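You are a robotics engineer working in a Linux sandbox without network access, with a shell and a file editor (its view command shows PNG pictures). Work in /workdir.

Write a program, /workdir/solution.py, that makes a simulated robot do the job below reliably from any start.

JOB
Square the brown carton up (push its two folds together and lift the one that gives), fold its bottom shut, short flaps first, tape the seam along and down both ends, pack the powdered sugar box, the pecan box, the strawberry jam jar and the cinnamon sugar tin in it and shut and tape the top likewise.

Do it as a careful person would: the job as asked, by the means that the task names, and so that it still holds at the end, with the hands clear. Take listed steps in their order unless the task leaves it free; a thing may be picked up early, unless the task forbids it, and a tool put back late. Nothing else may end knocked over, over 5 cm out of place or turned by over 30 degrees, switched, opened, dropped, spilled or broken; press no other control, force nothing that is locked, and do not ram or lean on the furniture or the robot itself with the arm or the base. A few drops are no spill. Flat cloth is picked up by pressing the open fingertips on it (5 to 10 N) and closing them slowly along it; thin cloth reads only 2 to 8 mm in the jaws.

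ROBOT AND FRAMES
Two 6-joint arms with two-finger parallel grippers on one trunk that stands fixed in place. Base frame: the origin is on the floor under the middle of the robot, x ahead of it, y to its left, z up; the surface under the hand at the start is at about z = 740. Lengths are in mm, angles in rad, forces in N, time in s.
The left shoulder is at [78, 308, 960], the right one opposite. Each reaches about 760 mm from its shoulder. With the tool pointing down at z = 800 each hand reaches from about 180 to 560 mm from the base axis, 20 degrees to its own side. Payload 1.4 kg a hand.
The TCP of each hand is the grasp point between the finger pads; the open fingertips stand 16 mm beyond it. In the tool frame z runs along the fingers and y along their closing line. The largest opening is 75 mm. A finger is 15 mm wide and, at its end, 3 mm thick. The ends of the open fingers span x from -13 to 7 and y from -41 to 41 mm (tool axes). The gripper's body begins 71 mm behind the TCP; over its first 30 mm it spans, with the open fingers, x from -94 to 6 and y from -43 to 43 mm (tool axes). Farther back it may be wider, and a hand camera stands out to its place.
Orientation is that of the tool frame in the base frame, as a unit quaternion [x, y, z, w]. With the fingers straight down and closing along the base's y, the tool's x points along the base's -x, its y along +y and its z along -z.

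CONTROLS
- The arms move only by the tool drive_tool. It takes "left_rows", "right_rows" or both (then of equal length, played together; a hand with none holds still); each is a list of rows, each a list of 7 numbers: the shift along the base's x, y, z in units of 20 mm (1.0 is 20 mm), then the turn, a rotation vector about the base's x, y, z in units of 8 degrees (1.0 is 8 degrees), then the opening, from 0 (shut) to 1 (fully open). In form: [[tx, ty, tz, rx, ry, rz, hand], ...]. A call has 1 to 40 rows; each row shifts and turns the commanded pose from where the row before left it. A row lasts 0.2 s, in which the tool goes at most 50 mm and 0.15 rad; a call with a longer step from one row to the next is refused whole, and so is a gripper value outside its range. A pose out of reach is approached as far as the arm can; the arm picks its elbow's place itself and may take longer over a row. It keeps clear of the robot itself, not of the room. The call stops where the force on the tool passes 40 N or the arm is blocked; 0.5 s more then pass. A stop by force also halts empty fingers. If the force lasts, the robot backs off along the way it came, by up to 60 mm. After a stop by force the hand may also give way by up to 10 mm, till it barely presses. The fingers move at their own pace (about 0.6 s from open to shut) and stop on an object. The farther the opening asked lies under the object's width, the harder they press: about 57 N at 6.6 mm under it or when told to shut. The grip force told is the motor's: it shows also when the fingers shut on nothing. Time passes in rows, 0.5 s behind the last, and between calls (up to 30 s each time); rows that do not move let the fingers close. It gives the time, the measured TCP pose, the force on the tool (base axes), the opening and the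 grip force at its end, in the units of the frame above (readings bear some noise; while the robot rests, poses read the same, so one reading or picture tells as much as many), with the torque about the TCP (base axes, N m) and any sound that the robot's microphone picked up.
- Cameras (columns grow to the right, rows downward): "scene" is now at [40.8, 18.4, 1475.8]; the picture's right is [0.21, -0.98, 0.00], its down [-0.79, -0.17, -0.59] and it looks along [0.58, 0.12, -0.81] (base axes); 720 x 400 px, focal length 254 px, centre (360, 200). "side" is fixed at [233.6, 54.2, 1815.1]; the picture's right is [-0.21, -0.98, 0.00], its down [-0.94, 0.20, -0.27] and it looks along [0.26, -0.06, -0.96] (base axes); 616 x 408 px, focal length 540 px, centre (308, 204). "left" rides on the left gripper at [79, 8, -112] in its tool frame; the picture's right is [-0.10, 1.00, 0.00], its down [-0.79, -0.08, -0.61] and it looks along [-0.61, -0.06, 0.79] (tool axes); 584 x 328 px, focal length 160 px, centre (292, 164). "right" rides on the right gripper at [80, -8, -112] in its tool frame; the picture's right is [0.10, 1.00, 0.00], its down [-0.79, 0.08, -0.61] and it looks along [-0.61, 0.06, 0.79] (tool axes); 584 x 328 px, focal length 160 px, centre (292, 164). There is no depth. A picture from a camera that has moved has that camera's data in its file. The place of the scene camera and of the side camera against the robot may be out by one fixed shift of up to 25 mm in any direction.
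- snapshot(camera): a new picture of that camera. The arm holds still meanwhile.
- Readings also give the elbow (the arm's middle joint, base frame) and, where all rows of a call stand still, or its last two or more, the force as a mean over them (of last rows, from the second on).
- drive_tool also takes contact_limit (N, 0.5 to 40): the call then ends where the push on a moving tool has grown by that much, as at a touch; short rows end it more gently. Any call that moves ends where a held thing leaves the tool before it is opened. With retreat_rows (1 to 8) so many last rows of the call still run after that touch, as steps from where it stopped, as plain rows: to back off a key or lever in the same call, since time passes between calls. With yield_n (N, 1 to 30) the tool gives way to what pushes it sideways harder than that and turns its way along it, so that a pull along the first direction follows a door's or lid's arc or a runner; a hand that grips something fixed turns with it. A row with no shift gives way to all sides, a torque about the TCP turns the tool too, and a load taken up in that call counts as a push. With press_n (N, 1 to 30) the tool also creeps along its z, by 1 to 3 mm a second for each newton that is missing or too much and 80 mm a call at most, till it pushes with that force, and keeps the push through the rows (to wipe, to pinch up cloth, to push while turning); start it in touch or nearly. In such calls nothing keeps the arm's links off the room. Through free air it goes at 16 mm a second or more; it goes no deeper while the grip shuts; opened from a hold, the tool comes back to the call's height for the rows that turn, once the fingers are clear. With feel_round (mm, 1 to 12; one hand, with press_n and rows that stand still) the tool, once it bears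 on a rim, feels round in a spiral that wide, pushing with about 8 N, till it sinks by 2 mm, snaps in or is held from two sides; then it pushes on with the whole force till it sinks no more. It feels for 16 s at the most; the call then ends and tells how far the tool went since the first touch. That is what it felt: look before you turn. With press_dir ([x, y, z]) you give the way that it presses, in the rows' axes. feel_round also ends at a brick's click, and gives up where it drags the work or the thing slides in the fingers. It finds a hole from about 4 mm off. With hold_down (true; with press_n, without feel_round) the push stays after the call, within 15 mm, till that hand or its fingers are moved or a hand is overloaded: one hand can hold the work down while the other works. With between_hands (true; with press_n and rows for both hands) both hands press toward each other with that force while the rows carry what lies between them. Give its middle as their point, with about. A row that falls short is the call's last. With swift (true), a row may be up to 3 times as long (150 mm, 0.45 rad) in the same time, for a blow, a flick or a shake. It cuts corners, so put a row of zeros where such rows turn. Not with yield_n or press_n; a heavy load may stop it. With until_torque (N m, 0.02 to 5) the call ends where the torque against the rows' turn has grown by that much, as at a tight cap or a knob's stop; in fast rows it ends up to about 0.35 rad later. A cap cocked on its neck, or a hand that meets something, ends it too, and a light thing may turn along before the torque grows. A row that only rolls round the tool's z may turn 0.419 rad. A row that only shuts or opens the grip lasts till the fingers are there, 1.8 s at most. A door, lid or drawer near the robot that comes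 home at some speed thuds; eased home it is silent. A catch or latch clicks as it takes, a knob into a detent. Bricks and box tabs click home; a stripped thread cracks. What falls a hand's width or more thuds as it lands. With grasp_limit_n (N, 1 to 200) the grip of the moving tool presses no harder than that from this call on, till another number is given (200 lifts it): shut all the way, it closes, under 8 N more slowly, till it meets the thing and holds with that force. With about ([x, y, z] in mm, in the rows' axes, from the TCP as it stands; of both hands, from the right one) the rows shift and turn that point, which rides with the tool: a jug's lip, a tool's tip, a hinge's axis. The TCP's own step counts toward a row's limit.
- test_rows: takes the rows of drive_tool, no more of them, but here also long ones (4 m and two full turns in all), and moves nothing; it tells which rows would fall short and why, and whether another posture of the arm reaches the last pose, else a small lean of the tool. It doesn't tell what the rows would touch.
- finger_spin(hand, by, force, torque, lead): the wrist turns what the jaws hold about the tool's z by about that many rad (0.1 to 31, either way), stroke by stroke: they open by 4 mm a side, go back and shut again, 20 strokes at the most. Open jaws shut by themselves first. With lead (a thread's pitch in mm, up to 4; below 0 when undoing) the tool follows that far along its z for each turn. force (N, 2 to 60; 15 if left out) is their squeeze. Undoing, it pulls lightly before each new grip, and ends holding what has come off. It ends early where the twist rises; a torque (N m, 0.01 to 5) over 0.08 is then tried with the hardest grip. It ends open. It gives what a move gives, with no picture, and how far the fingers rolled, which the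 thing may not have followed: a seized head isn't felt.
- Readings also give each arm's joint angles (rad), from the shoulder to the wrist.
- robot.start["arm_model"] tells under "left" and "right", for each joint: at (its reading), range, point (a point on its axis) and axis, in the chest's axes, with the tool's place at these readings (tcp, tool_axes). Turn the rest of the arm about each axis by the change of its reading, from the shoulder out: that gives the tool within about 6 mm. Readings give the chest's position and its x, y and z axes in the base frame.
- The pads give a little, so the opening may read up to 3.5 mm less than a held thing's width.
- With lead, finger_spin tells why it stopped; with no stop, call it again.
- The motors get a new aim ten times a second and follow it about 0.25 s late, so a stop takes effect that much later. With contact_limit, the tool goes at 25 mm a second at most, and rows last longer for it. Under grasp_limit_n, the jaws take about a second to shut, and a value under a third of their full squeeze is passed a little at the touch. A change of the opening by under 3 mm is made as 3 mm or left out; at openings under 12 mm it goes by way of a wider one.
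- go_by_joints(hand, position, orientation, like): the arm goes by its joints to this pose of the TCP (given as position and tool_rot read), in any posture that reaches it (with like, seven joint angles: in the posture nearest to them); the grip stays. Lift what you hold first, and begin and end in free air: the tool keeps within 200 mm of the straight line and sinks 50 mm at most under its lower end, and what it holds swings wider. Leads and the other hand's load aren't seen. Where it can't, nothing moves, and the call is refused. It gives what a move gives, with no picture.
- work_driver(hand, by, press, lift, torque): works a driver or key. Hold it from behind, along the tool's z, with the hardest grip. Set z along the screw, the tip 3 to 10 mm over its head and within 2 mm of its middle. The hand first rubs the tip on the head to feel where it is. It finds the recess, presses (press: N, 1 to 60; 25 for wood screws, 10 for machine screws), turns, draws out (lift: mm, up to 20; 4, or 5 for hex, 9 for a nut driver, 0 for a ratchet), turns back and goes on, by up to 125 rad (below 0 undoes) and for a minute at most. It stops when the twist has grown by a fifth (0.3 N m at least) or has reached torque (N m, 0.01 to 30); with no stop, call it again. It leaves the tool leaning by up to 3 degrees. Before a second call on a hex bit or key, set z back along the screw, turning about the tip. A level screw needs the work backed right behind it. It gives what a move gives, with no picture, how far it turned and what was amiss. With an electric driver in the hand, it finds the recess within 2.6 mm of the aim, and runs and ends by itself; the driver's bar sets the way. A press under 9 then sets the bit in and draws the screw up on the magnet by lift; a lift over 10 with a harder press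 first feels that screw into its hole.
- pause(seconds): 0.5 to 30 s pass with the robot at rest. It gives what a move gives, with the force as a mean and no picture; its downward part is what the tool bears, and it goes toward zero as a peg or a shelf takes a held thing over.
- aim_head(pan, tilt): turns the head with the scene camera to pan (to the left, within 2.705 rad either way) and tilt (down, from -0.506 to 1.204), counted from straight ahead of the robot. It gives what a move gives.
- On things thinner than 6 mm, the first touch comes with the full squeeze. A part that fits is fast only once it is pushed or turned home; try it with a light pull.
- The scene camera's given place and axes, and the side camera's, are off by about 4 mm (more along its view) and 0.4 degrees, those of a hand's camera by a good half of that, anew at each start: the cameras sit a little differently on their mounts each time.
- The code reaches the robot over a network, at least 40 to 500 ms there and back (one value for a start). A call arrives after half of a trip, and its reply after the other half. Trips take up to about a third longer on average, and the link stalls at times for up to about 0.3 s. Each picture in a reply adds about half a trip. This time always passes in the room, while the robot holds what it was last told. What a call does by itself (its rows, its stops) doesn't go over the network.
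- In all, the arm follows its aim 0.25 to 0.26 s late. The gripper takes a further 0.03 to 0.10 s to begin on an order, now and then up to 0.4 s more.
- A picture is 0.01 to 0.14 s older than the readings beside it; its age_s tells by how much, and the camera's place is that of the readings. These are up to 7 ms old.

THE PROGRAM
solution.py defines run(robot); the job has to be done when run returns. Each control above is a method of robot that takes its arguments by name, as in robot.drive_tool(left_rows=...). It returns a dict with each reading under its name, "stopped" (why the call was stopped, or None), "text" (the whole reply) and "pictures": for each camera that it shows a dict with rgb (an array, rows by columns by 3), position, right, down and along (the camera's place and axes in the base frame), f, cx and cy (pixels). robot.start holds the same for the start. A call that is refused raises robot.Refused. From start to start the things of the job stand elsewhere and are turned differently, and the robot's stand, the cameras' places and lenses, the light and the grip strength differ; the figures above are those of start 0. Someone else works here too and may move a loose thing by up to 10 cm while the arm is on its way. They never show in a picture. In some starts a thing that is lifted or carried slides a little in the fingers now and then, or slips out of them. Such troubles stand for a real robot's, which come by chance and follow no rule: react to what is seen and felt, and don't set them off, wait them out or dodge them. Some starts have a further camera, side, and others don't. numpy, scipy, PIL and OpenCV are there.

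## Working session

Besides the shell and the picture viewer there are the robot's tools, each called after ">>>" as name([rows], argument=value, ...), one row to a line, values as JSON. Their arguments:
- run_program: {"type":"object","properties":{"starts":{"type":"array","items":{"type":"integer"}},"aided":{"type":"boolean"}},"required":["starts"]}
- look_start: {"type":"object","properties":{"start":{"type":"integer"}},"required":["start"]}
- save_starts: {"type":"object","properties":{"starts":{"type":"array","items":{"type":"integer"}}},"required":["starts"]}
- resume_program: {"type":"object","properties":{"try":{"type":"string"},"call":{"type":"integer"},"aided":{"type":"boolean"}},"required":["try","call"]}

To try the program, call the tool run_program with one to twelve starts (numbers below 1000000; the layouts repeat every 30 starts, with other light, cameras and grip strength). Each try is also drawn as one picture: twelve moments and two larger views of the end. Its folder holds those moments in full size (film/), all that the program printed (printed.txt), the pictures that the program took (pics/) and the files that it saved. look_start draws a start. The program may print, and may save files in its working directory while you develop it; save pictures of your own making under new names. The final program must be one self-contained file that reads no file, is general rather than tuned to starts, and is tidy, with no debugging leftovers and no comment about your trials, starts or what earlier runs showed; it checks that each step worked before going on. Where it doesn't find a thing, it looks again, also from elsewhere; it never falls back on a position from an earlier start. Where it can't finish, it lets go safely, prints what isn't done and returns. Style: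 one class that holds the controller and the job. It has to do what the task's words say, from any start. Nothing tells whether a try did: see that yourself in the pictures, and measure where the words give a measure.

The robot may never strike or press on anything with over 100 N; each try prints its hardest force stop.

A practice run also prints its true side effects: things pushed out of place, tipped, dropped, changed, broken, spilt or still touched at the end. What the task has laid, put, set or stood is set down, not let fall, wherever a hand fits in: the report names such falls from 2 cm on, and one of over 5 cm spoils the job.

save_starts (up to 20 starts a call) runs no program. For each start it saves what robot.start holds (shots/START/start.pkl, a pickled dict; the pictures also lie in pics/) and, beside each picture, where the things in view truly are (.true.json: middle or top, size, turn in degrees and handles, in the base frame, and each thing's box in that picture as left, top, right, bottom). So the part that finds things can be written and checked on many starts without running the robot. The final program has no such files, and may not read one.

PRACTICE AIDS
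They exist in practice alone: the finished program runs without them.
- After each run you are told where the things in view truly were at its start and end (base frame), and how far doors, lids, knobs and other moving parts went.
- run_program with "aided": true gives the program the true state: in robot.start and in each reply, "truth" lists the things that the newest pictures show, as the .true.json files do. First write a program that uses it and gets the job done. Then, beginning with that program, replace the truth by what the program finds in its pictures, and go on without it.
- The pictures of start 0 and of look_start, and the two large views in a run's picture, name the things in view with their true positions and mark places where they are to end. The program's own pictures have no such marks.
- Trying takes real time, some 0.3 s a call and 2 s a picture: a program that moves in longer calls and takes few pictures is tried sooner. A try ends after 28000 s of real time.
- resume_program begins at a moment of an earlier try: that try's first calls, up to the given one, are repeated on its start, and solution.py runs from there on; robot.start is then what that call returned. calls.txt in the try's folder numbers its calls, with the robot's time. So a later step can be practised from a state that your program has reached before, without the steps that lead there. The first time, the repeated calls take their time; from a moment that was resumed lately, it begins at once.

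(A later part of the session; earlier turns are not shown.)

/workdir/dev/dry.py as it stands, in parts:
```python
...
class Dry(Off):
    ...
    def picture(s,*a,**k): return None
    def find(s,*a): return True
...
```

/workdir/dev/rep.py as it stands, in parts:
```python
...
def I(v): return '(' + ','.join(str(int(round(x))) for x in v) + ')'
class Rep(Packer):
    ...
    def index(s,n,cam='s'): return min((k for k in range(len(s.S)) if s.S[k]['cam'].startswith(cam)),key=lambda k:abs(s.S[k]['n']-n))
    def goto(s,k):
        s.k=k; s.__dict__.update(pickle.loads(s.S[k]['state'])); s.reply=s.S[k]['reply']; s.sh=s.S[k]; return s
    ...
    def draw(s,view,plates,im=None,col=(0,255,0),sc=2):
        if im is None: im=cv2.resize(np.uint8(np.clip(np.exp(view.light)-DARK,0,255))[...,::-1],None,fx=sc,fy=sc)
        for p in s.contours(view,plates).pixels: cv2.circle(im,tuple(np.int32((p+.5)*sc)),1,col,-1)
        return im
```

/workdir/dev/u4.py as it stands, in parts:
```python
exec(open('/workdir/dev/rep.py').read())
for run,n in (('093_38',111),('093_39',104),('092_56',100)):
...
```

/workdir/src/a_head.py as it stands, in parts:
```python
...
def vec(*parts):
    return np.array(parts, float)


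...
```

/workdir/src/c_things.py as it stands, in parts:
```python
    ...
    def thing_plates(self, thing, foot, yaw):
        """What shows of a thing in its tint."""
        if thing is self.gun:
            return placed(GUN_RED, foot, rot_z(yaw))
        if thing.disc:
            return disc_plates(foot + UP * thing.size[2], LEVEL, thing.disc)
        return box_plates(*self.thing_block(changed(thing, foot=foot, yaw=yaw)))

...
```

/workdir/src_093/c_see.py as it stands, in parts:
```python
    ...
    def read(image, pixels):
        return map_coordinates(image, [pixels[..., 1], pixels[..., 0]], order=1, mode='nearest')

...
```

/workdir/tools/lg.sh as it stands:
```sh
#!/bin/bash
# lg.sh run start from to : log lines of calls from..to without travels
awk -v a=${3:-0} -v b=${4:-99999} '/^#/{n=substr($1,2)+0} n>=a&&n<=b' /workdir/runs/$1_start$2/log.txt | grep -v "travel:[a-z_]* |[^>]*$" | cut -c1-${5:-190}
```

>>> run_program(starts=[62,34,69,77,54,41], aided=true)

```text
start 62: the program ran to its end; ended at 1411 s after 705 calls; force stops 0; side effects: none; picture: runs/094_start62/film.png
truly, at the start (base frame, mm): brown carton middle [414.0, -271.0, 742.0], turned -99.0 degrees; powdered sugar box middle [472.0, -14.0, 762.0], turned 45.0 degrees; brown carton inside top [365.0, -263.0, 813.0], turned -99.0 degrees; pecan box middle [540.0, 54.0, 760.0], turned 45.0 degrees; strawberry jam jar middle [403.0, 56.0, 766.0], turned 45.0 degrees; cinnamon sugar tin middle [471.0, 123.0, 764.0], turned 45.0 degrees; brown carton left bottom flap middle [332.0, -228.0, 748.0], turned to 0.0 degrees (shut 90.0, open 0.0); brown carton front bottom flap middle [323.0, -257.0, 742.0], turned to 0.0 degrees (shut 90.0, open 0.0); brown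 carton left wall middle [418.0, -242.0, 748.0], turned to 2.0 degrees (shut 90.0, open 0.0); yellow napkin middle [436.0, 499.0, 764.0], its own corners [[403.0, 529.0, 741.0], [424.0, 381.0, 745.0], [465.0, 525.0, 799.0], [444.0, 623.0, 729.0]], 22% lying open; brown carton back bottom flap middle [301.0, -395.0, 751.0], turned to 0.0 degrees (shut 90.0, open 0.0); brown carton left top flap middle [505.0, -256.0, 748.0], turned to 0.0 degrees (shut 90.0, open 0.0); brown carton back wall middle [391.0, -410.0, 751.0], turned to 178.0 degrees (shut 90.0, open 0.0); brown carton front top flap middle [504.0, -286.0, 742.0], turned to 0.0 degrees (shut 90.0, open 0.0); brown carton back top flap middle [482.0, -424.0, 751.0], turned to 0.0 degrees (shut 90.0, open 0.0); toppings tray middle [472.0, 54.0, 746.0], turned 45.0 degrees
truly, at the end (base frame, mm): brown carton middle [476.0, -250.0, 742.0], turned 103.0 degrees; powdered sugar box middle [493.0, -189.0, 812.0], turned -69.0 degrees; brown carton inside top [524.0, -238.0, 813.0], turned 103.0 degrees; pecan box middle [526.0, -316.0, 781.0], turned -77.0 degrees; strawberry jam jar middle [496.0, -213.0, 768.0], turned 99.0 degrees; cinnamon sugar tin middle [510.0, -263.0, 771.0], turned 102.0 degrees; brown carton back top flap middle [387.0, -271.0, 882.0], turned to 5.9 degrees (shut 90.0, open 0.0); brown carton left top flap middle [433.0, -329.0, 814.0], turned to 76.1 degrees (shut 90.0, open 0.0); yellow napkin middle [436.0, 499.0, 764.0], its own corners [[403.0, 529.0, 741.0], [424.0, 381.0, 745.0], [465.0, 525.0, 799.0], [444.0, 623.0, 729.0]], 22% lying open; brown carton back wall middle [476.0, -250.0, 885.0], turned to 90.1 degrees (shut 90.0, open 0.0); brown carton left wall middle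 [499.0, -349.0, 814.0], turned to 89.9 degrees (shut 90.0, open 0.0); brown carton front top flap middle [387.0, -271.0, 742.0], turned to 0.1 degrees (shut 90.0, open 0.0); brown carton right top flap middle [402.0, -198.0, 814.0], turned to 76.4 degrees (shut 90.0, open 0.0); brown carton left bottom flap middle [542.0, -302.0, 814.0], turned to 89.7 degrees (shut 90.0, open 0.0); brown carton back bottom flap middle [530.0, -237.0, 850.0], turned to 89.7 degrees (shut 90.0, open 0.0); red tape gun middle [455.0, -636.0, 769.0], turned 15.0 degrees
truly, parts that move: brown carton left bottom flap turns from 90 (shut) to 0 (open) degrees: 0 at the start, 0 to 159.8 on the way, 89.7 at the end; brown carton front bottom flap turns from 90 (shut) to 0 (open) degrees: 0 at the start, -0.1 to 90.3 on the way, 89.8 at the end; brown carton left wall turns from 90 (shut) to 0 (open) degrees: 2 at the start, 2 to 135 on the way, 89.9 at the end; brown carton back bottom flap turns from 90 (shut) to 0 (open) degrees: 0 at the start, -4 to 90.4 on the way, 89.7 at the end; brown carton left top flap turns from 90 (shut) to 0 (open) degrees: 0 at the start, 0 to 146.5 on the way, 76.1 at the end; brown carton back wall turns from 90 (shut) to 0 (open) degrees: 178 at the start, 45 to 178 on the way, 90.1 at the end; brown carton front top flap turns from 90 (shut) to 0 (open) degrees: 0 at the start, -1.8 to 6.1 on the way, 0.1 at the end; brown carton back top flap turns from 90 (shut) to 0 (open) degrees: 0 at the start, -2.3 to 18.5 on the way, 5.9 at the end
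Trouble with "fold the long top flaps": stopped in row 27 (left hand): the arm was blocked (hand on the other arm); the commanded pose is now the measured one
Trouble with "fold the long top flaps": stopped in row 27 (left hand): the arm was blocked; the commanded pose is now the measured one
Trouble with "find the carton again": the carton does not show as it should
Trouble with "fold the long top flaps": the carton does not show as it should
Trouble with "find the carton again": the carton does not show as it should
fith@0 lata@5 sqca@23 stca@69 fosh@105 fosh@120 folo@133 tabo@207 tabo@246 tabo@358 tuca@391 path@411 path@442 path@463 path@498 path@525 path@565 fosh@591 fosh@604 folo@619! fica@633 folo@635! fica@685! fica@686 folo@690! fica@704! end@705 real 851s cpu 70 | c 476,-250,74 yaw -77 th 90 bT=6 lT=76 rT=76

start 34: the program ran to its end; ended at 18 s after 9 calls; force stops 0; side effects: none; picture: runs/094_start34/film.png
truly, at the start (base frame, mm): brown carton middle [471.0, -225.0, 742.0], turned -74.0 degrees; powdered sugar box middle [432.0, 3.0, 762.0], turned -3.0 degrees; brown carton inside top [423.0, -239.0, 813.0], turned -74.0 degrees; pecan box middle [528.0, -2.0, 760.0], turned -3.0 degrees; strawberry jam jar middle [437.0, 101.0, 766.0], turned -3.0 degrees; cinnamon sugar tin middle [533.0, 96.0, 764.0], turned -3.0 degrees; brown carton left bottom flap middle [379.0, -220.0, 748.0], turned to 0.0 degrees (shut 90.0, open 0.0); brown carton front bottom flap middle [383.0, -250.0, 742.0], turned to 0.0 degrees (shut 90.0, open 0.0); yellow napkin middle [486.0, 449.0, 764.0], its own corners [[453.0, 479.0, 741.0], [474.0, 331.0, 745.0], [515.0, 475.0, 799.0], [494.0, 573.0, 729.0]], 22% lying open; brown carton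 left wall middle [463.0, -196.0, 748.0], turned to 2.0 degrees (shut 90.0, open 0.0); brown carton back bottom flap middle [421.0, -385.0, 751.0], turned to 0.0 degrees (shut 90.0, open 0.0); brown carton back wall middle [509.0, -360.0, 751.0], turned to 178.0 degrees (shut 90.0, open 0.0); brown carton left top flap middle [547.0, -172.0, 748.0], turned to 0.0 degrees (shut 90.0, open 0.0); brown carton front top flap middle [559.0, -200.0, 742.0], turned to 0.0 degrees (shut 90.0, open 0.0); brown carton back top flap middle [597.0, -335.0, 751.0], turned to 0.0 degrees (shut 90.0, open 0.0); toppings tray middle [483.0, 49.0, 746.0], turned -3.0 degrees
truly, at the end (base frame, mm): brown carton middle [471.0, -225.0, 742.0], turned -74.0 degrees; powdered sugar box middle [432.0, 3.0, 762.0], turned -3.0 degrees; brown carton inside top [423.0, -239.0, 813.0], turned -74.0 degrees; pecan box middle [528.0, -2.0, 760.0], turned -3.0 degrees; strawberry jam jar middle [437.0, 101.0, 766.0], turned -3.0 degrees; cinnamon sugar tin middle [533.0, 96.0, 764.0], turned -3.0 degrees; red tape gun middle [503.0, -622.0, 769.0], turned 5.0 degrees; brown carton back bottom flap middle [421.0, -385.0, 751.0], turned to 0.0 degrees (shut 90.0, open 0.0); yellow napkin middle [486.0, 449.0, 764.0], its own corners [[453.0, 479.0, 741.0], [474.0, 331.0, 745.0], [515.0, 475.0, 799.0], [494.0, 573.0, 729.0]], 22% lying open; brown carton back wall middle [509.0, -360.0, 751.0], turned to 178.0 degrees (shut 90.0, open 0.0); brown carton back top flap middle [597.0, -335.0, 751.0], turned to 0.0 degrees (shut 90.0, open 0.0); brown carton front bottom flap middle [383.0, -250.0, 742.0], turned to 0.0 degrees (shut 90.0, open 0.0); brown carton left bottom flap middle [379.0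, -220.0, 748.0], turned to 0.0 degrees (shut 90.0, open 0.0); brown carton left wall middle [463.0, -196.0, 748.0], turned to 2.0 degrees (shut 90.0, open 0.0); brown carton front top flap middle [559.0, -200.0, 742.0], turned to 0.0 degrees (shut 90.0, open 0.0); brown carton left top flap middle [547.0, -172.0, 748.0], turned to 0.0 degrees (shut 90.0, open 0.0)
truly, parts that move: brown carton left bottom flap turns from 90 (shut) to 0 (open) degrees: 0 at the start, 0 to 0 on the way, 0 at the end; brown carton front bottom flap turns from 90 (shut) to 0 (open) degrees: 0 at the start, 0 to 0 on the way, 0 at the end; brown carton left wall turns from 90 (shut) to 0 (open) degrees: 2 at the start, 2 to 2 on the way, 2 at the end; brown carton back bottom flap turns from 90 (shut) to 0 (open) degrees: 0 at the start, 0 to 0 on the way, 0 at the end; brown carton back wall turns from 90 (shut) to 0 (open) degrees: 178 at the start, 178 to 178 on the way, 178 at the end; brown carton left top flap turns from 90 (shut) to 0 (open) degrees: 0 at the start, 0 to 0 on the way, 0 at the end; brown carton front top flap turns from 90 (shut) to 0 (open) degrees: 0 at the start, 0 to 0 on the way, 0 at the end; brown carton back top flap turns from 90 (shut) to 0 (open) degrees: 0 at the start, 0 to 0 on the way, 0 at the end
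Trouble with "find the things": nothing shows of the pecan box
Not done: find the things; find the carton again; lay the tape gun ready; square the carton up; stand the carton up; fold the short bottom flaps; fold the long bottom flaps; tape the bottom; turn the carton over; pack the things; fold the short top flaps; fold the long top flaps; tape the top; put the tape gun back
fith@0 end@9 real 21s cpu 12 | c 490,-292,6 yaw -74 th 2

start 69: the program ran to its end; ended at 512 s after 227 calls; force stops 3, the hardest at 40 N; side effects: brunch carton right is still touched; brunch carton right bottom is still touched; picture: runs/094_start69/film.png
truly, at the start (base frame, mm): brown carton middle [487.0, -318.0, 742.0], turned -119.0 degrees; powdered sugar box middle [396.0, 40.0, 762.0], turned -67.0 degrees; brown carton inside top [444.0, -294.0, 813.0], turned -119.0 degrees; pecan box middle [434.0, -48.0, 760.0], turned -67.0 degrees; strawberry jam jar middle [486.0, 78.0, 766.0], turned -67.0 degrees; cinnamon sugar tin middle [524.0, -10.0, 764.0], turned -67.0 degrees; brown carton front bottom flap middle [407.0, -274.0, 742.0], turned to 0.0 degrees (shut 90.0, open 0.0); brown carton back bottom flap middle [340.0, -397.0, 751.0], turned to 0.0 degrees (shut 90.0, open 0.0); brown carton left bottom flap middle [425.0, -249.0, 748.0], turned to 0.0 degrees (shut 90.0, open 0.0); yellow napkin middle [486.0, 449.0, 764.0], its own corners [[453.0, 479.0, 741.0], [474.0, 331.0, 745.0], [515.0, 475.0, 799.0], [494.0, 573.0, 729.0]], 22% lying open; brown carton back wall middle [420.0, -441.0, 751.0], turned to 178.0 degrees (shut 90.0, open 0.0); brown carton left wall middle [502.0, -291.0, 748.0], turned to 2.0 degrees (shut 90.0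, open 0.0); brown carton left top flap middle [578.0, -334.0, 748.0], turned to 0.0 degrees (shut 90.0, open 0.0); brown carton front top flap middle [567.0, -362.0, 742.0], turned to 0.0 degrees (shut 90.0, open 0.0); brown carton back top flap middle [500.0, -484.0, 751.0], turned to 0.0 degrees (shut 90.0, open 0.0); toppings tray middle [459.0, 15.0, 746.0], turned -67.0 degrees
truly, at the end (base frame, mm): brown carton middle [316.0, -352.0, 958.0], turned -107.0 degrees; powdered sugar box middle [396.0, 40.0, 762.0], turned -67.0 degrees; brown carton inside top [370.0, -367.0, 1025.0], turned -107.0 degrees; pecan box middle [434.0, -48.0, 760.0], turned -67.0 degrees; strawberry jam jar middle [486.0, 78.0, 766.0], turned -67.0 degrees; cinnamon sugar tin middle [524.0, -10.0, 764.0], turned -67.0 degrees; brown carton right bottom flap middle [354.0, -446.0, 1005.0], turned to 135.4 degrees (shut 90.0, open 0.0); brown carton right wall middle [352.0, -473.0, 979.0], turned to 87.2 degrees (shut 90.0, open 0.0); brown carton right top flap middle [374.0, -481.0, 895.0], turned to 0.0 degrees (shut 90.0, open 0.0); brown carton front bottom flap middle [292.0, -343.0, 1046.0], turned to -1.4 degrees (shut 90.0, open 0.0); brown carton back wall middle [447.0, -398.0, 997.0], turned to 92.8 degrees (shut 90.0, open 0.0); brown carton front top flap middle [340.0, -361.0, 870.0], turned to 1.0 degrees (shut 90.0, open 0.0); brown carton back bottom flap middle [424.0, -389.0, 1085.0], turned to -1.3 degrees (shut 90.0, open 0.0); brown carton left bottom flap middle [385.0, -306.0, 1029.0], turned to 85.0 degrees (shut 90.0, open 0.0); brown carton back top flap middle [470.0, -406.0, 909.0], turned to 0.6 degrees (shut 90.0, open 0.0); brown carton left wall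 middle [411.0, -277.0, 976.0], turned to 87.2 degrees (shut 90.0, open 0.0)
truly, parts that move: brown carton front bottom flap turns from 90 (shut) to 0 (open) degrees: 0 at the start, -1.6 to 0.1 on the way, -1.4 at the end; brown carton back bottom flap turns from 90 (shut) to 0 (open) degrees: 0 at the start, -2 to 0 on the way, -1.3 at the end; brown carton left bottom flap turns from 90 (shut) to 0 (open) degrees: 0 at the start, 0 to 158.3 on the way, 85 at the end; brown carton back wall turns from 90 (shut) to 0 (open) degrees: 178 at the start, 45 to 178 on the way, 92.8 at the end; brown carton left wall turns from 90 (shut) to 0 (open) degrees: 2 at the start, 2 to 135 on the way, 87.2 at the end; brown carton left top flap turns from 90 (shut) to 0 (open) degrees: 0 at the start, 0 to 0 on the way, 0 at the end; brown carton front top flap turns from 90 (shut) to 0 (open) degrees: 0 at the start, -0.7 to 1.1 on the way, 1 at the end; brown carton back top flap turns from 90 (shut) to 0 (open) degrees: 0 at the start, 0 to 1.6 on the way, 0.6 at the end
Trouble with "lay the tape gun ready": the right fingers have missed the tape gun
Trouble with "lay the tape gun ready": stopped in row 4 (right hand): the force on the tool passed its limit at 40 N 
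Trouble with "lay the tape gun ready": stopped in row 3 (right hand): the force on the tool passed its limit at 40 N 
Trouble with "lay the tape gun ready": stopped in row 2 (right hand): the force on the tool passed its limit at 40 N 
Trouble with "fold the short bottom flaps": the carton does not show as it should
fith@0 lata@5! fica@18 lata@20! fica@34 lata@36! fica@47 lata@49! fica@64 lata@66 sqca@89 stca@165 fosh@193 fosh@208! end@227 real 275s cpu 44 | c 380,-375,237 yaw -107 th 87 up[2,-96,27] lB=85 rB=135

start 77: the program ran to its end; ended at 1415 s after 809 calls; force stops 0; side effects: pecan box was let fall 3 cm into its place; picture: runs/094_start77/film.png
truly, at the start (base frame, mm): brown carton middle [508.0, -287.0, 742.0], turned -74.0 degrees; powdered sugar box middle [598.0, 160.0, 762.0], turned -116.0 degrees; brown carton inside top [460.0, -301.0, 813.0], turned -74.0 degrees; pecan box middle [556.0, 74.0, 760.0], turned -116.0 degrees; strawberry jam jar middle [686.0, 117.0, 766.0], turned -116.0 degrees; cinnamon sugar tin middle [644.0, 31.0, 764.0], turned -116.0 degrees; brown carton left bottom flap middle [416.0, -283.0, 748.0], turned to 0.0 degrees (shut 90.0, open 0.0); brown carton front bottom flap middle [420.0, -313.0, 742.0], turned to 0.0 degrees (shut 90.0, open 0.0); brown carton left wall middle [500.0, -258.0, 748.0], turned to 2.0 degrees (shut 90.0, open 0.0); brown carton back bottom flap middle [459.0, -447.0, 751.0], turned to 0.0 degrees (shut 90.0, open 0.0); yellow napkin middle [536.0, 449.0, 764.0], its own corners [[503.0, 479.0, 741.0], [524.0, 331.0, 745.0], [565.0, 475.0, 799.0], [544.0, 573.0, 729.0]], 22% lying open; brown carton back wall middle [547.0, -422.0, 751.0], turned to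 178.0 degrees (shut 90.0, open 0.0); brown carton left top flap middle [584.0, -234.0, 748.0], turned to 0.0 degrees (shut 90.0, open 0.0); brown carton front top flap middle [596.0, -262.0, 742.0], turned to 0.0 degrees (shut 90.0, open 0.0); brown carton back top flap middle [634.0, -397.0, 751.0], turned to 0.0 degrees (shut 90.0, open 0.0)
truly, at the end (base frame, mm): brown carton middle [390.0, -252.0, 800.0], turned 119.0 degrees; powdered sugar box middle [463.0, -157.0, 766.0], turned 27.0 degrees; brown carton inside top [451.0, -218.0, 749.0], turned 119.0 degrees; pecan box middle [508.0, -234.0, 764.0], turned -148.0 degrees; strawberry jam jar middle [686.0, 118.0, 766.0], turned -116.0 degrees; cinnamon sugar tin middle [644.0, 31.0, 764.0], turned -116.0 degrees; brown carton front top flap middle [391.0, -252.0, 891.0], turned to 0.4 degrees (shut 90.0, open 0.0); brown carton left top flap middle [502.0, -303.0, 886.0], turned to 0.0 degrees (shut 90.0, open 0.0); brown carton left wall middle [501.0, -304.0, 799.0], turned to 88.0 degrees (shut 90.0, open 0.0); yellow napkin middle [536.0, 449.0, 764.0], its own corners [[503.0, 479.0, 741.0], [524.0, 331.0, 745.0], [565.0, 475.0, 799.0], [544.0, 573.0, 729.0]], 22% lying open; brown carton left bottom flap middle [482.0, -274.0, 747.0], turned to 89.7 degrees (shut 90.0, open 0.0); brown carton front bottom flap middle [420.0, -235.0, 743.0], turned to 89.8 degrees (shut 90.0, open 0.0); brown carton back top flap middle [514.0, -178.0, 889.0], turned to 0.3 degrees (shut 90.0, open 0.0); brown carton right top flap middle [402.0, -126.0, 886.0], turned to -0.5 degrees (shut 90.0, open 0.0); red tape gun middle [518.0, -635.0, 769.0], turned 20.0 degrees; brown carton back wall middle [513.0, -178.0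, 797.0], turned to 92.0 degrees (shut 90.0, open 0.0)
truly, parts that move: brown carton left bottom flap turns from 90 (shut) to 0 (open) degrees: 0 at the start, -0.1 to 158 on the way, 89.7 at the end; brown carton front bottom flap turns from 90 (shut) to 0 (open) degrees: 0 at the start, 0 to 90.3 on the way, 89.8 at the end; brown carton left wall turns from 90 (shut) to 0 (open) degrees: 2 at the start, 2 to 135 on the way, 88 at the end; brown carton back bottom flap turns from 90 (shut) to 0 (open) degrees: 0 at the start, -3.7 to 90.4 on the way, 89 at the end; brown carton back wall turns from 90 (shut) to 0 (open) degrees: 178 at the start, 45 to 178 on the way, 92 at the end; brown carton left top flap turns from 90 (shut) to 0 (open) degrees: 0 at the start, 0 to 0 on the way, 0 at the end; brown carton front top flap turns from 90 (shut) to 0 (open) degrees: 0 at the start, -1.7 to 7.7 on the way, 0.4 at the end; brown carton back top flap turns from 90 (shut) to 0 (open) degrees: 0 at the start, -1.9 to 1.7 on the way, 0.3 at the end
Trouble with "tape the bottom": the carton does not come to the work spot
Trouble with "tape the bottom": the carton does not come to the work spot
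Trouble with "pack the things": the fingers have missed the strawberry jam jar
Trouble with "pack the things": the strawberry jam jar has been moved
Trouble with "pack the things": the strawberry jam jar has been moved
fith@0 lata@5 sqca@23 stca@104 fosh@127 fosh@143 folo@157 tabo@224 tabo@269 tabo@407! fica@502 tabo@504! fica@611 tabo@613 tuca@616 path@639 path@683 path@711 path@735 path@767! fica@787 path@789! fica@798 path@800! end@809 real 847s cpu 70 | c 451,-215,59 yaw -61 th 92

start 54: the program ran to its end; ended at 924 s after 494 calls; force stops 2, the hardest at 40 N; side effects: none; picture: runs/094_start54/film.png
truly, at the start (base frame, mm): brown carton middle [451.0, -249.0, 742.0], turned -92.0 degrees; powdered sugar box middle [354.0, -7.0, 762.0], turned -30.0 degrees; brown carton inside top [401.0, -247.0, 813.0], turned -92.0 degrees; pecan box middle [437.0, -56.0, 760.0], turned -30.0 degrees; strawberry jam jar middle [404.0, 77.0, 766.0], turned -30.0 degrees; cinnamon sugar tin middle [487.0, 29.0, 764.0], turned -30.0 degrees; brown carton left bottom flap middle [364.0, -216.0, 748.0], turned to 0.0 degrees (shut 90.0, open 0.0); brown carton front bottom flap middle [359.0, -246.0, 742.0], turned to 0.0 degrees (shut 90.0, open 0.0); brown carton left wall middle [452.0, -219.0, 748.0], turned to 2.0 degrees (shut 90.0, open 0.0); brown carton back bottom flap middle [355.0, -386.0, 751.0], turned to 0.0 degrees (shut 90.0, open 0.0); brown carton back wall middle [447.0, -389.0, 751.0], turned to 178.0 degrees (shut 90.0, open 0.0); yellow napkin middle [486.0, 499.0, 764.0], its own corners [[453.0, 529.0, 741.0], [474.0, 381.0, 745.0], [515.0, 525.0, 799.0], [494.0, 623.0, 729.0]], 22% lying open; brown carton left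 top flap middle [539.0, -221.0, 748.0], turned to 0.0 degrees (shut 90.0, open 0.0); brown carton front top flap middle [542.0, -251.0, 742.0], turned to 0.0 degrees (shut 90.0, open 0.0); brown carton back top flap middle [538.0, -391.0, 751.0], turned to 0.0 degrees (shut 90.0, open 0.0); toppings tray middle [420.0, 10.0, 746.0], turned -30.0 degrees
truly, at the end (base frame, mm): brown carton middle [395.0, -304.0, 742.0], turned -109.0 degrees; powdered sugar box middle [367.0, 14.0, 762.0], turned -19.0 degrees; brown carton inside top [348.0, -288.0, 813.0], turned -109.0 degrees; pecan box middle [457.0, -18.0, 760.0], turned -20.0 degrees; strawberry jam jar middle [399.0, 106.0, 766.0], turned -19.0 degrees; cinnamon sugar tin middle [490.0, 74.0, 764.0], turned -20.0 degrees; brown carton back wall middle [349.0, -437.0, 751.0], turned to 178.0 degrees (shut 90.0, open 0.0); brown carton back bottom flap middle [263.0, -407.0, 750.0], turned to 0.0 degrees (shut 90.0, open 0.0); brown carton back top flap middle [436.0, -466.0, 750.0], turned to 0.5 degrees (shut 90.0, open 0.0); brown carton front bottom flap middle [308.0, -275.0, 742.0], turned to 0.2 degrees (shut 90.0, open 0.0); yellow napkin middle [486.0, 499.0, 764.0], its own corners [[453.0, 529.0, 741.0], [474.0, 381.0, 745.0], [515.0, 525.0, 799.0], [494.0, 623.0, 729.0]], 22% lying open; brown carton left wall middle [405.0, -276.0, 748.0], turned to 2.0 degrees (shut 90.0, open 0.0); brown carton left bottom flap middle [322.0, -247.0, 748.0], turned to 0.0 degrees (shut 90.0, open 0.0); brown carton front top flap middle [481.0, -334.0, 742.0], turned to 0.2 degrees (shut 90.0, open 0.0); brown carton left top flap middle [487.0, -304.0, 748.0], turned to 0.0 degrees (shut 90.0, open 0.0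); red tape gun middle [499.0, -575.0, 769.0], turned 6.0 degrees
truly, parts that move: brown carton left bottom flap turns from 90 (shut) to 0 (open) degrees: 0 at the start, 0 to 0 on the way, 0 at the end; brown carton front bottom flap turns from 90 (shut) to 0 (open) degrees: 0 at the start, 0 to 0.3 on the way, 0.2 at the end; brown carton left wall turns from 90 (shut) to 0 (open) degrees: 2 at the start, 2 to 2 on the way, 2 at the end; brown carton back bottom flap turns from 90 (shut) to 0 (open) degrees: 0 at the start, 0 to 0 on the way, 0 at the end; brown carton back wall turns from 90 (shut) to 0 (open) degrees: 178 at the start, 178 to 178 on the way, 178 at the end; brown carton left top flap turns from 90 (shut) to 0 (open) degrees: 0 at the start, 0 to 0 on the way, 0 at the end; brown carton front top flap turns from 90 (shut) to 0 (open) degrees: 0 at the start, 0 to 0.2 on the way, 0.2 at the end; brown carton back top flap turns from 90 (shut) to 0 (open) degrees: 0 at the start, 0 to 0.5 on the way, 0.5 at the end
Trouble with "square the carton up": stopped in row 6 (right hand): the force on the tool passed its limit at 40 N 
Trouble with "lay the tape gun ready": a pose is out of reach
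Trouble with "square the carton up": stopped in row 5 (right hand): the force on the tool passed its limit at 40 N 
Not done: square the carton up; stand the carton up; fold the short bottom flaps; fold the long bottom flaps; tape the bottom; turn the carton over; pack the things; fold the short top flaps; fold the long top flaps; tape the top; put the tape gun back
fith@0 lata@5 sqca@24 sqca@74 sqca@138 sqca@203 sqca@229 sqca@299 sqca@344! fica@366 lata@368! fica@376 lata@378 sqca@401! fica@467 puta@469 end@494 real 456s cpu 51 | c 372,-371,6 yaw -109 th 2

start 41: the program ran to its end; ended at 689 s after 317 calls; force stops 0; side effects: none; picture: runs/094_start41/film.png
truly, at the start (base frame, mm): brown carton middle [445.0, -210.0, 742.0], turned -90.0 degrees; powdered sugar box middle [616.0, 90.0, 762.0], turned 97.0 degrees; brown carton inside top [395.0, -210.0, 813.0], turned -90.0 degrees; pecan box middle [604.0, 186.0, 760.0], turned 97.0 degrees; strawberry jam jar middle [518.0, 78.0, 766.0], turned 97.0 degrees; cinnamon sugar tin middle [506.0, 173.0, 764.0], turned 97.0 degrees; yellow napkin middle [486.0, 549.0, 764.0], its own corners [[453.0, 579.0, 741.0], [474.0, 431.0, 745.0], [515.0, 575.0, 799.0], [494.0, 673.0, 729.0]], 22% lying open; brown carton left bottom flap middle [358.0, -180.0, 748.0], turned to 0.0 degrees (shut 90.0, open 0.0); brown carton front bottom flap middle [354.0, -210.0, 742.0], turned to 0.0 degrees (shut 90.0, open 0.0); brown carton back bottom flap middle [354.0, -350.0, 751.0], turned to 0.0 degrees (shut 90.0, open 0.0); brown carton left wall middle [445.0, -180.0, 748.0], turned to 2.0 degrees (shut 90.0, open 0.0); brown carton back wall middle [445.0, -350.0, 751.0], turned to 178.0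 degrees (shut 90.0, open 0.0); brown carton left top flap middle [532.0, -180.0, 748.0], turned to 0.0 degrees (shut 90.0, open 0.0); brown carton front top flap middle [536.0, -210.0, 742.0], turned to 0.0 degrees (shut 90.0, open 0.0); brown carton back top flap middle [536.0, -350.0, 751.0], turned to 0.0 degrees (shut 90.0, open 0.0); red tape gun middle [495.0, -545.0, 769.0], turned 5.0 degrees
truly, at the end (base frame, mm): brown carton middle [357.0, -244.0, 866.0], turned -56.0 degrees; powdered sugar box middle [616.0, 90.0, 762.0], turned 97.0 degrees; brown carton inside top [416.0, -204.0, 916.0], turned -56.0 degrees; pecan box middle [604.0, 186.0, 760.0], turned 97.0 degrees; strawberry jam jar middle [518.0, 78.0, 766.0], turned 97.0 degrees; cinnamon sugar tin middle [506.0, 173.0, 764.0], turned 97.0 degrees; brown carton front bottom flap middle [381.0, -228.0, 944.0], turned to 53.0 degrees (shut 90.0, open 0.0); brown carton right bottom flap middle [454.0, -258.0, 920.0], turned to 87.1 degrees (shut 90.0, open 0.0); brown carton right wall middle [474.0, -288.0, 866.0], turned to 89.8 degrees (shut 90.0, open 0.0); brown carton back bottom flap middle [452.0, -179.0, 944.0], turned to 53.0 degrees (shut 90.0, open 0.0); brown carton front top flap middle [358.0, -244.0, 775.0], turned to 1.0 degrees (shut 90.0, open 0.0); brown carton right top flap middle [474.0, -288.0, 779.0], turned to 0.0 degrees (shut 90.0, open 0.0); brown carton left bottom flap middle [379.0, -149.0, 920.0], turned to 87.1 degrees (shut 90.0, open 0.0); yellow napkin middle [486.0, 549.0, 764.0], its own corners [[453.0, 579.0, 741.0], [474.0, 431.0, 745.0], [515.0, 575.0, 799.0], [494.0, 673.0, 729.0]], 22% lying open; red tape gun middle [518.0, -566.0, 769.0], turned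 26.0 degrees; brown carton back wall middle [476.0, -163.0, 866.0], turned to 90.2 degrees (shut 90.0, open 0.0)
truly, parts that move: brown carton left bottom flap turns from 90 (shut) to 0 (open) degrees: 0 at the start, 0 to 153.5 on the way, 87.1 at the end; brown carton front bottom flap turns from 90 (shut) to 0 (open) degrees: 0 at the start, -2.5 to 90.4 on the way, 53 at the end; brown carton back bottom flap turns from 90 (shut) to 0 (open) degrees: 0 at the start, -4 to 90.3 on the way, 53 at the end; brown carton left wall turns from 90 (shut) to 0 (open) degrees: 2 at the start, 2 to 135 on the way, 89.8 at the end; brown carton back wall turns from 90 (shut) to 0 (open) degrees: 178 at the start, 45 to 178 on the way, 90.2 at the end; brown carton left top flap turns from 90 (shut) to 0 (open) degrees: 0 at the start, 0 to 0 on the way, -0 at the end; brown carton front top flap turns from 90 (shut) to 0 (open) degrees: 0 at the start, -4.4 to 2 on the way, 1 at the end; brown carton back top flap turns from 90 (shut) to 0 (open) degrees: 0 at the start, -0.5 to 5.6 on the way, 0.6 at the end
Trouble with "fold the long bottom flaps": a pose is out of reach
Trouble with "lay the tape gun ready": the tape gun is not where it was
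While backing off: a pose is out of reach
Trouble with "lay the tape gun ready": the tape gun has been moved
Trouble with "lay the tape gun ready": the tape gun is not where it was
Trouble with "lay the tape gun ready": the tape gun is not where it was
fith@0 lata@4 sqca@26 sqca@58 sqca@114 stca@163 fosh@190 fosh@204 fosh@218 folo@232! fica@276 lata@278! fica@285 lata@287! fica@299 lata@301! fica@308 lata@310! end@317 real 346s cpu 29 | c 417,-204,126 yaw -56 th 90 bB=53 fB=53 lB=87 rB=87
```

```bash
cd /workdir
cat runs/094_start34/log.txt | cut -c1-150; tools/lg.sh 094 69 0 90 150 | head -40; tools/lg.sh 094 41 255 300 170; tools/pn.py 2 1 - 094_34#3s 094_69#3s 094_69#9r 094_41#277r
```

```text
== find the things 0 (call 0)
#1 survey:4 l(291,404,971) e(0,0,1) F(0,0,0) w75 | c 490,-292,6 yaw -74 th 2 
#2 survey:4 r(327,-222,993) e(0,0,0) F(0,0,0) w75 | c 490,-292,6 yaw -74 th 2 
#3 survey:5 l(329,440,990) e(-1,0,0) F(0,0,0) w75 r(397,-543,959) e(-3,-3,-1) F(0,1,1) w75 | c 490,-292,6 yaw -74 th 2 
  #5 find s pecan 0.19 
  #7 find s pecan 0.18 
  #7 find s cinna 0.18 
  #9 find s pecan 0.19 
== find the things 0 (call 0)
#1 survey:4 l(304,378,971) e(-1,0,1) F(0,0,-1) w75 | c 454,-379,6 yaw -119 th 2 
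#2 survey:4 r(291,-267,971) e(0,1,1) F(0,0,0) w75 | c 454,-379,6 yaw -119 th 2 
#3 survey:5 l(331,439,990) e(1,-1,0) F(0,0,0) w75 r(398,-541,959) e(-2,-1,-1) F(0,0,0) w75 | c 454,-379,6 yaw -119 th 2 
== lay the tape gun ready 0 (call 5)
  #9 find r tape  0.42 (61,6,0,3)
#10 take_gun:6 r(311,196,80) e(-2,-3,11) F(0,1,-1) w75 | c 454,-379,6 yaw -119 th 2 
  #14 find r tape  0.34 (56,1,0,2)
#15 take_gun:9 r(320,229,81) e(0,17,52) F(0,4,-8) w75 | c 454,-379,6 yaw -119 th 2 
#16 take_gun:12 r(326,241,82) e(6,29,53) F(0,0,-6) w0 | c 454,-379,6 yaw -119 th 2 
!! TROUBLE the right fingers have missed the tape gun
#17 let_go:withdraw r(360,172,156) e(-1,-3,-1) F(0,-1,2) w0 | c 454,-379,6 yaw -119 th 2 
== find the carton again 0 (call 18)
  #19 look s65 err(-1,7,0,1) 
  #20 find r tape  0.56 (38,-9,-2,0)
== lay the tape gun ready 1 (call 20)
  #25 find r tape  0.48 (43,-7,0,3)
#26 take_gun:6 r(344,211,82) e(0,0,13) F(0,1,-1) w75 | c 454,-379,6 yaw -119 th 2 
  #30 find r tape  0.36 (34,-8,1,1)
#31 take_gun:9 r(349,235,79) e(-1,11,50) F(0,7,-15) w75 | c 454,-379,6 yaw -119 th 2 
#32 take_gun:12 l(-587,-510,249) e(1,-1,-1) F(0,0,1) w75 r(350,246,71) e(0,23,42) F(0,0,-8) w0 | c 454,-379,6 yaw -119 th 2   >>stopped in row 4 (righ
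!! TROUBLE stopped in row 4 (right hand): the force on the tool passed its limit at 40 N 
#33 let_go:withdraw r(381,175,146) e(0,-2,0) F(0,0,1) w0 | c 454,-379,6 yaw -119 th 2 
== find the carton again 1 (call 34)
  #35 look s65 err(-2,7,0,1) 
  #36 find r tape  0.61 (37,-10,-3,1)
== lay the tape gun ready 2 (call 36)
   aim_at_gun -9 namespace(point=array([-68., -17.,  29.]), rot=array([[-1.,  0.,  1.],
       [ 0.,  1., -0.],
       [-1.,  0., -1.]]), at=array([0., 0., 0.]), grip=None, force=None)
  #41 find r tape  0.32 (56,-21,-4,0)
   aim_at_gun -24 namespace(point=array([-68., -17.,  29.]), rot=array([[-1.,  0.,  1.],
       [ 0.,  1., -0.],
       [-1.,  0., -1.]]), at=array([0., 0., 0.]), grip=None, force=None)
#42 take_gun:6 r(341,229,72) e(-3,-7,5) F(0,6,-13) w75 | c 454,-379,6 yaw -119 th 2 
#45 settle:look_at l(-586,-510,249) e(0,0,0) F(0,0,-1) w75 r(349,222,30) e(5,-13,-37) F(-2,-6,12) w75 | c 454,-379,6 yaw -119 th 2   >>stopped in row 
!! TROUBLE stopped in row 3 (right hand): the force on the tool passed its limit at 40 N 
#46 let_go:withdraw r(364,163,116) e(-1,-1,-3) F(0,-1,1) w75 | c 454,-379,6 yaw -119 th 2 
== find the carton again 2 (call 47)
  #48 look s64 err(-2,7,0,1) 
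#255 roll_long:5 l(-88,-75,233) e(0,-3,0) F(1,0,0) w44 | c 424,-213,126 yaw -57 th 87 bB=90 lB=90 rB=90
#256 pinch_flap:1 l(-88,-72,233) e(0,1,0) F(-1,0,0) w2 | c 423,-214,126 yaw -57 th 87 bB=90 lB=90 rB=90
#257 roll_long:7 l(-88,-26,197) e(0,-2,1) F(0,0,-4) w2 | c 425,-214,126 yaw -57 th 88 bB=90 fB=73 lB=90 rB=90
#258 fold_longs:10 r(78,22,210) e(1,-4,-13) F(0,0,-1) w42 | c 425,-214,126 yaw -57 th 88 bB=81 fB=73 lB=89 rB=89
#259 fold_longs:11 r(77,16,197) e(0,-5,-1) F(0,0,-8) w42 | c 424,-214,126 yaw -57 th 88 bB=83 fB=75 lB=89 rB=90
#260 leave_long:1 l(-87,-28,200) e(1,-4,-1) F(0,1,-1) w16 | c 424,-214,126 yaw -57 th 88 bB=85 fB=77 lB=89 rB=90
#261 leave_long:2 l(-142,-26,200) e(1,-1,-1) F(-1,0,0) w16 | c 420,-210,127 yaw -57 th 90 bB=61 fB=78 lB=89 rB=89
#262 fold_longs:13 r(75,13,180) e(-2,-8,-4) F(0,1,-19) w42 | c 418,-210,126 yaw -57 th 90 bB=74 fB=90 lB=90 rB=90
#263 fold_longs:15 l(-60,0,205) e(0,0,-2) F(-1,0,0) w30 | c 418,-210,126 yaw -57 th 90 bB=74 fB=90 lB=90 rB=90
  #265 look s64 l61 l(-55,3,202)d(-2,0,-3) err(10,1,0,-2) r=98/90 f=82/74
#266 fold_longs:17 l(-53,6,198) e(8,6,14) F(0,-1,-2) w30 | c 418,-210,126 yaw -57 th 90 bB=74 fB=90 lB=90 rB=90
#267 fold_longs:18 l(-63,4,180) e(-3,4,-4) F(-1,-1,-8) w30 r(78,23,185) e(1,2,1) F(0,0,0) w42 | c 419,-209,126 yaw -57 th 90 bB=90 fB=90 lB=90 rB=90
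#268 fold_longs:19 r(126,1,242) e(1,1,3) F(0,0,0) w42 | c 419,-209,126 yaw -57 th 90 bB=90 fB=90 lB=90 rB=90
  #271 find r tape  0.41 (-150,-112,-179,-1)
   aim_at_gun -23 namespace(point=array([-50., -17.,  29.]), rot=array([[ 1.,  0.,  0.],
       [ 0., -1.,  0.],
       [ 0.,  0., -1.]]), at=array([0., 0., 0.]), grip=None, force=None)
#272 take_gun:6 r(307,-173,90) e(-29,67,-9) F(-78,-18,16) w75 | c 419,-209,126 yaw -57 th 90 bB=90 fB=90 lB=90 rB=90  >>right hand out of reach, approached as far as the 
!! TROUBLE a pose is out of reach
#273 let_go:withdraw r(273,-183,204) e(1,2,11) F(-1,-1,0) w75 | c 419,-209,126 yaw -57 th 90 bB=90 fB=90 lB=90 rB=90
#274 let_go:withdraw l(-133,2,257) e(3,0,1) F(0,0,0) w30 | c 416,-203,126 yaw -56 th 90 bB=53 fB=53 lB=87 rB=87
== find the carton again 0 (call 276)
  #277 look s61 err(10,0,0,-1) r=99/87 n=56/53 f=55/53
  #278 find r tape  0.48 (-41,-4,5,-1)
== lay the tape gun ready 1 (call 278)
  #283 find r tape  0.13 
!! TROUBLE the tape gun is not where it was
#284 let_go:withdraw r(332,-286,203) e(1,9,8) F(4,-1,-3) w75 | c 417,-204,126 yaw -56 th 90 fB=53 rB=87  >>right hand out of reach, approached as far as the arm can: row 
== find the carton again 1 (call 285)
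  #286 look s62 err(10,0,0,-1) r=99/87 n=55/53 f=55/53
  #287 find r tape  0.47 (-41,-4,4,-2)
== lay the tape gun ready 2 (call 287)
  #292 find r tape  0.32 (-59,-30,-2,-3)
#293 take_gun:6 r(339,-262,63) e(2,-3,-6) F(0,1,-1) w75 | c 417,-204,126 yaw -56 th 90 fB=53 rB=87
  #297 find r tape  0.28 (-18,-6,1,-4)
!! TROUBLE the tape gun has been moved
#298 let_go:withdraw r(328,-326,150) e(0,-1,-6) F(0,1,-2) w75 | c 417,-204,126 yaw -56 th 90 fB=53 rB=87
== find the carton again 2 (call 299)
  #300 look s62 err(9,0,0,-2) r=99/87 n=56/53 f=55/53
  #301 find r tape  0.47 (-41,-5,4,-2)
== lay the tape gun ready 3 (call 301)
  #306 find r tape  0.19 
!! TROUBLE the tape gun is not where it was
```

View /workdir/view/a.png

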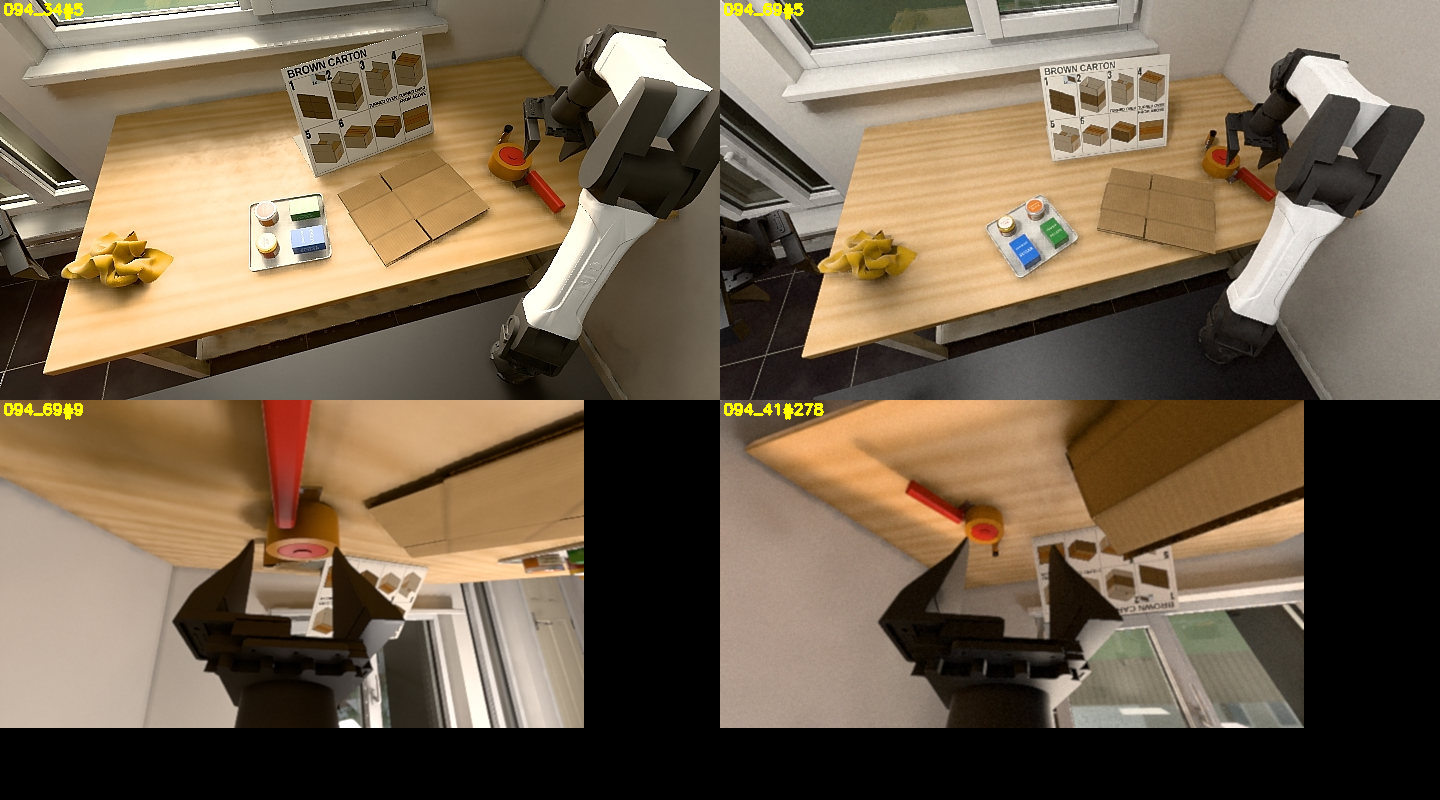

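```bash
cd /workdir; cat > dev/u6.py <<'E'
exec(open('/workdir/dev/rep.py').read())
ims=[]
for a in sys.argv[1:]:
    run,n=a.split('#'); P=Rep(run); P.goto(P.index(int(n),'r')); v=P.picture('right'); g=P.gun; t=P.sh['truth'].get('red tape gun')
    im=P.draw(v,P.thing_plates(g,g.foot,g.yaw),col=(255,0,0),sc=1.2)
    print(a,'prior',I(g.foot),round(g.yaw),'true',t and (I(t['centre']),round(t['yaw'])),'offs',np.round(P.arm['right'].offset,1).tolist(),I(P.arm['right'].bias),I(P.scene_error))
    if t: P.draw(v,P.thing_plates(g,vec(*t['centre'][:2],740),t['yaw']),im,(255,255,255),1.2)
    P.find(v,g,g.foot,130); P.draw(v,P.thing_plates(g,g.foot,g.yaw),im,(0,255,0),1.2); ims.append(im[:300]); print('   ',I(g.foot),round(g.yaw),round(P.seen.score,2))
cv2.imwrite('view/a.png',np.vstack([np.hstack(ims[k:k+2]) for k in range(0,len(ims),2)]))
E
python3 dev/u6.py 094_41#271 094_41#278 094_41#283 094_69#9
```

```text
094_41#271 prior (505,-568,740) 25 true ('(518,-566,769)', 26) offs [-0.2, 0.5, 0.5, -0.4, -3.9, -2.8] (0,0,0) (2,0,-16,0,0,0)
    (368,-678,740) -153 0.41
094_41#278 prior (368,-678,740) -153 true ('(518,-566,769)', 26) offs [-0.2, 0.5, 0.5, -0.4, -3.9, -2.8] (0,0,0) (2,0,-16,0,0,0)
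    (476,-569,740) -328 0.48
094_41#283 prior (477,-570,740) -329 true ('(518,-566,769)', 26) offs [-0.2, 0.5, 0.5, -0.4, -3.9, -2.8] (0,0,0) (2,0,-16,0,0,0)
    (477,-570,740) -329 0.13
094_69#9 prior (533,-671,740) 15 true ('(521,-665,769)', 15) offs [0.0, 0.0, 0.0, 0.0, 0.0, 0.0] (0,0,0) (0,0,0,0,0,0)
    (582,-659,740) 15 0.42
```

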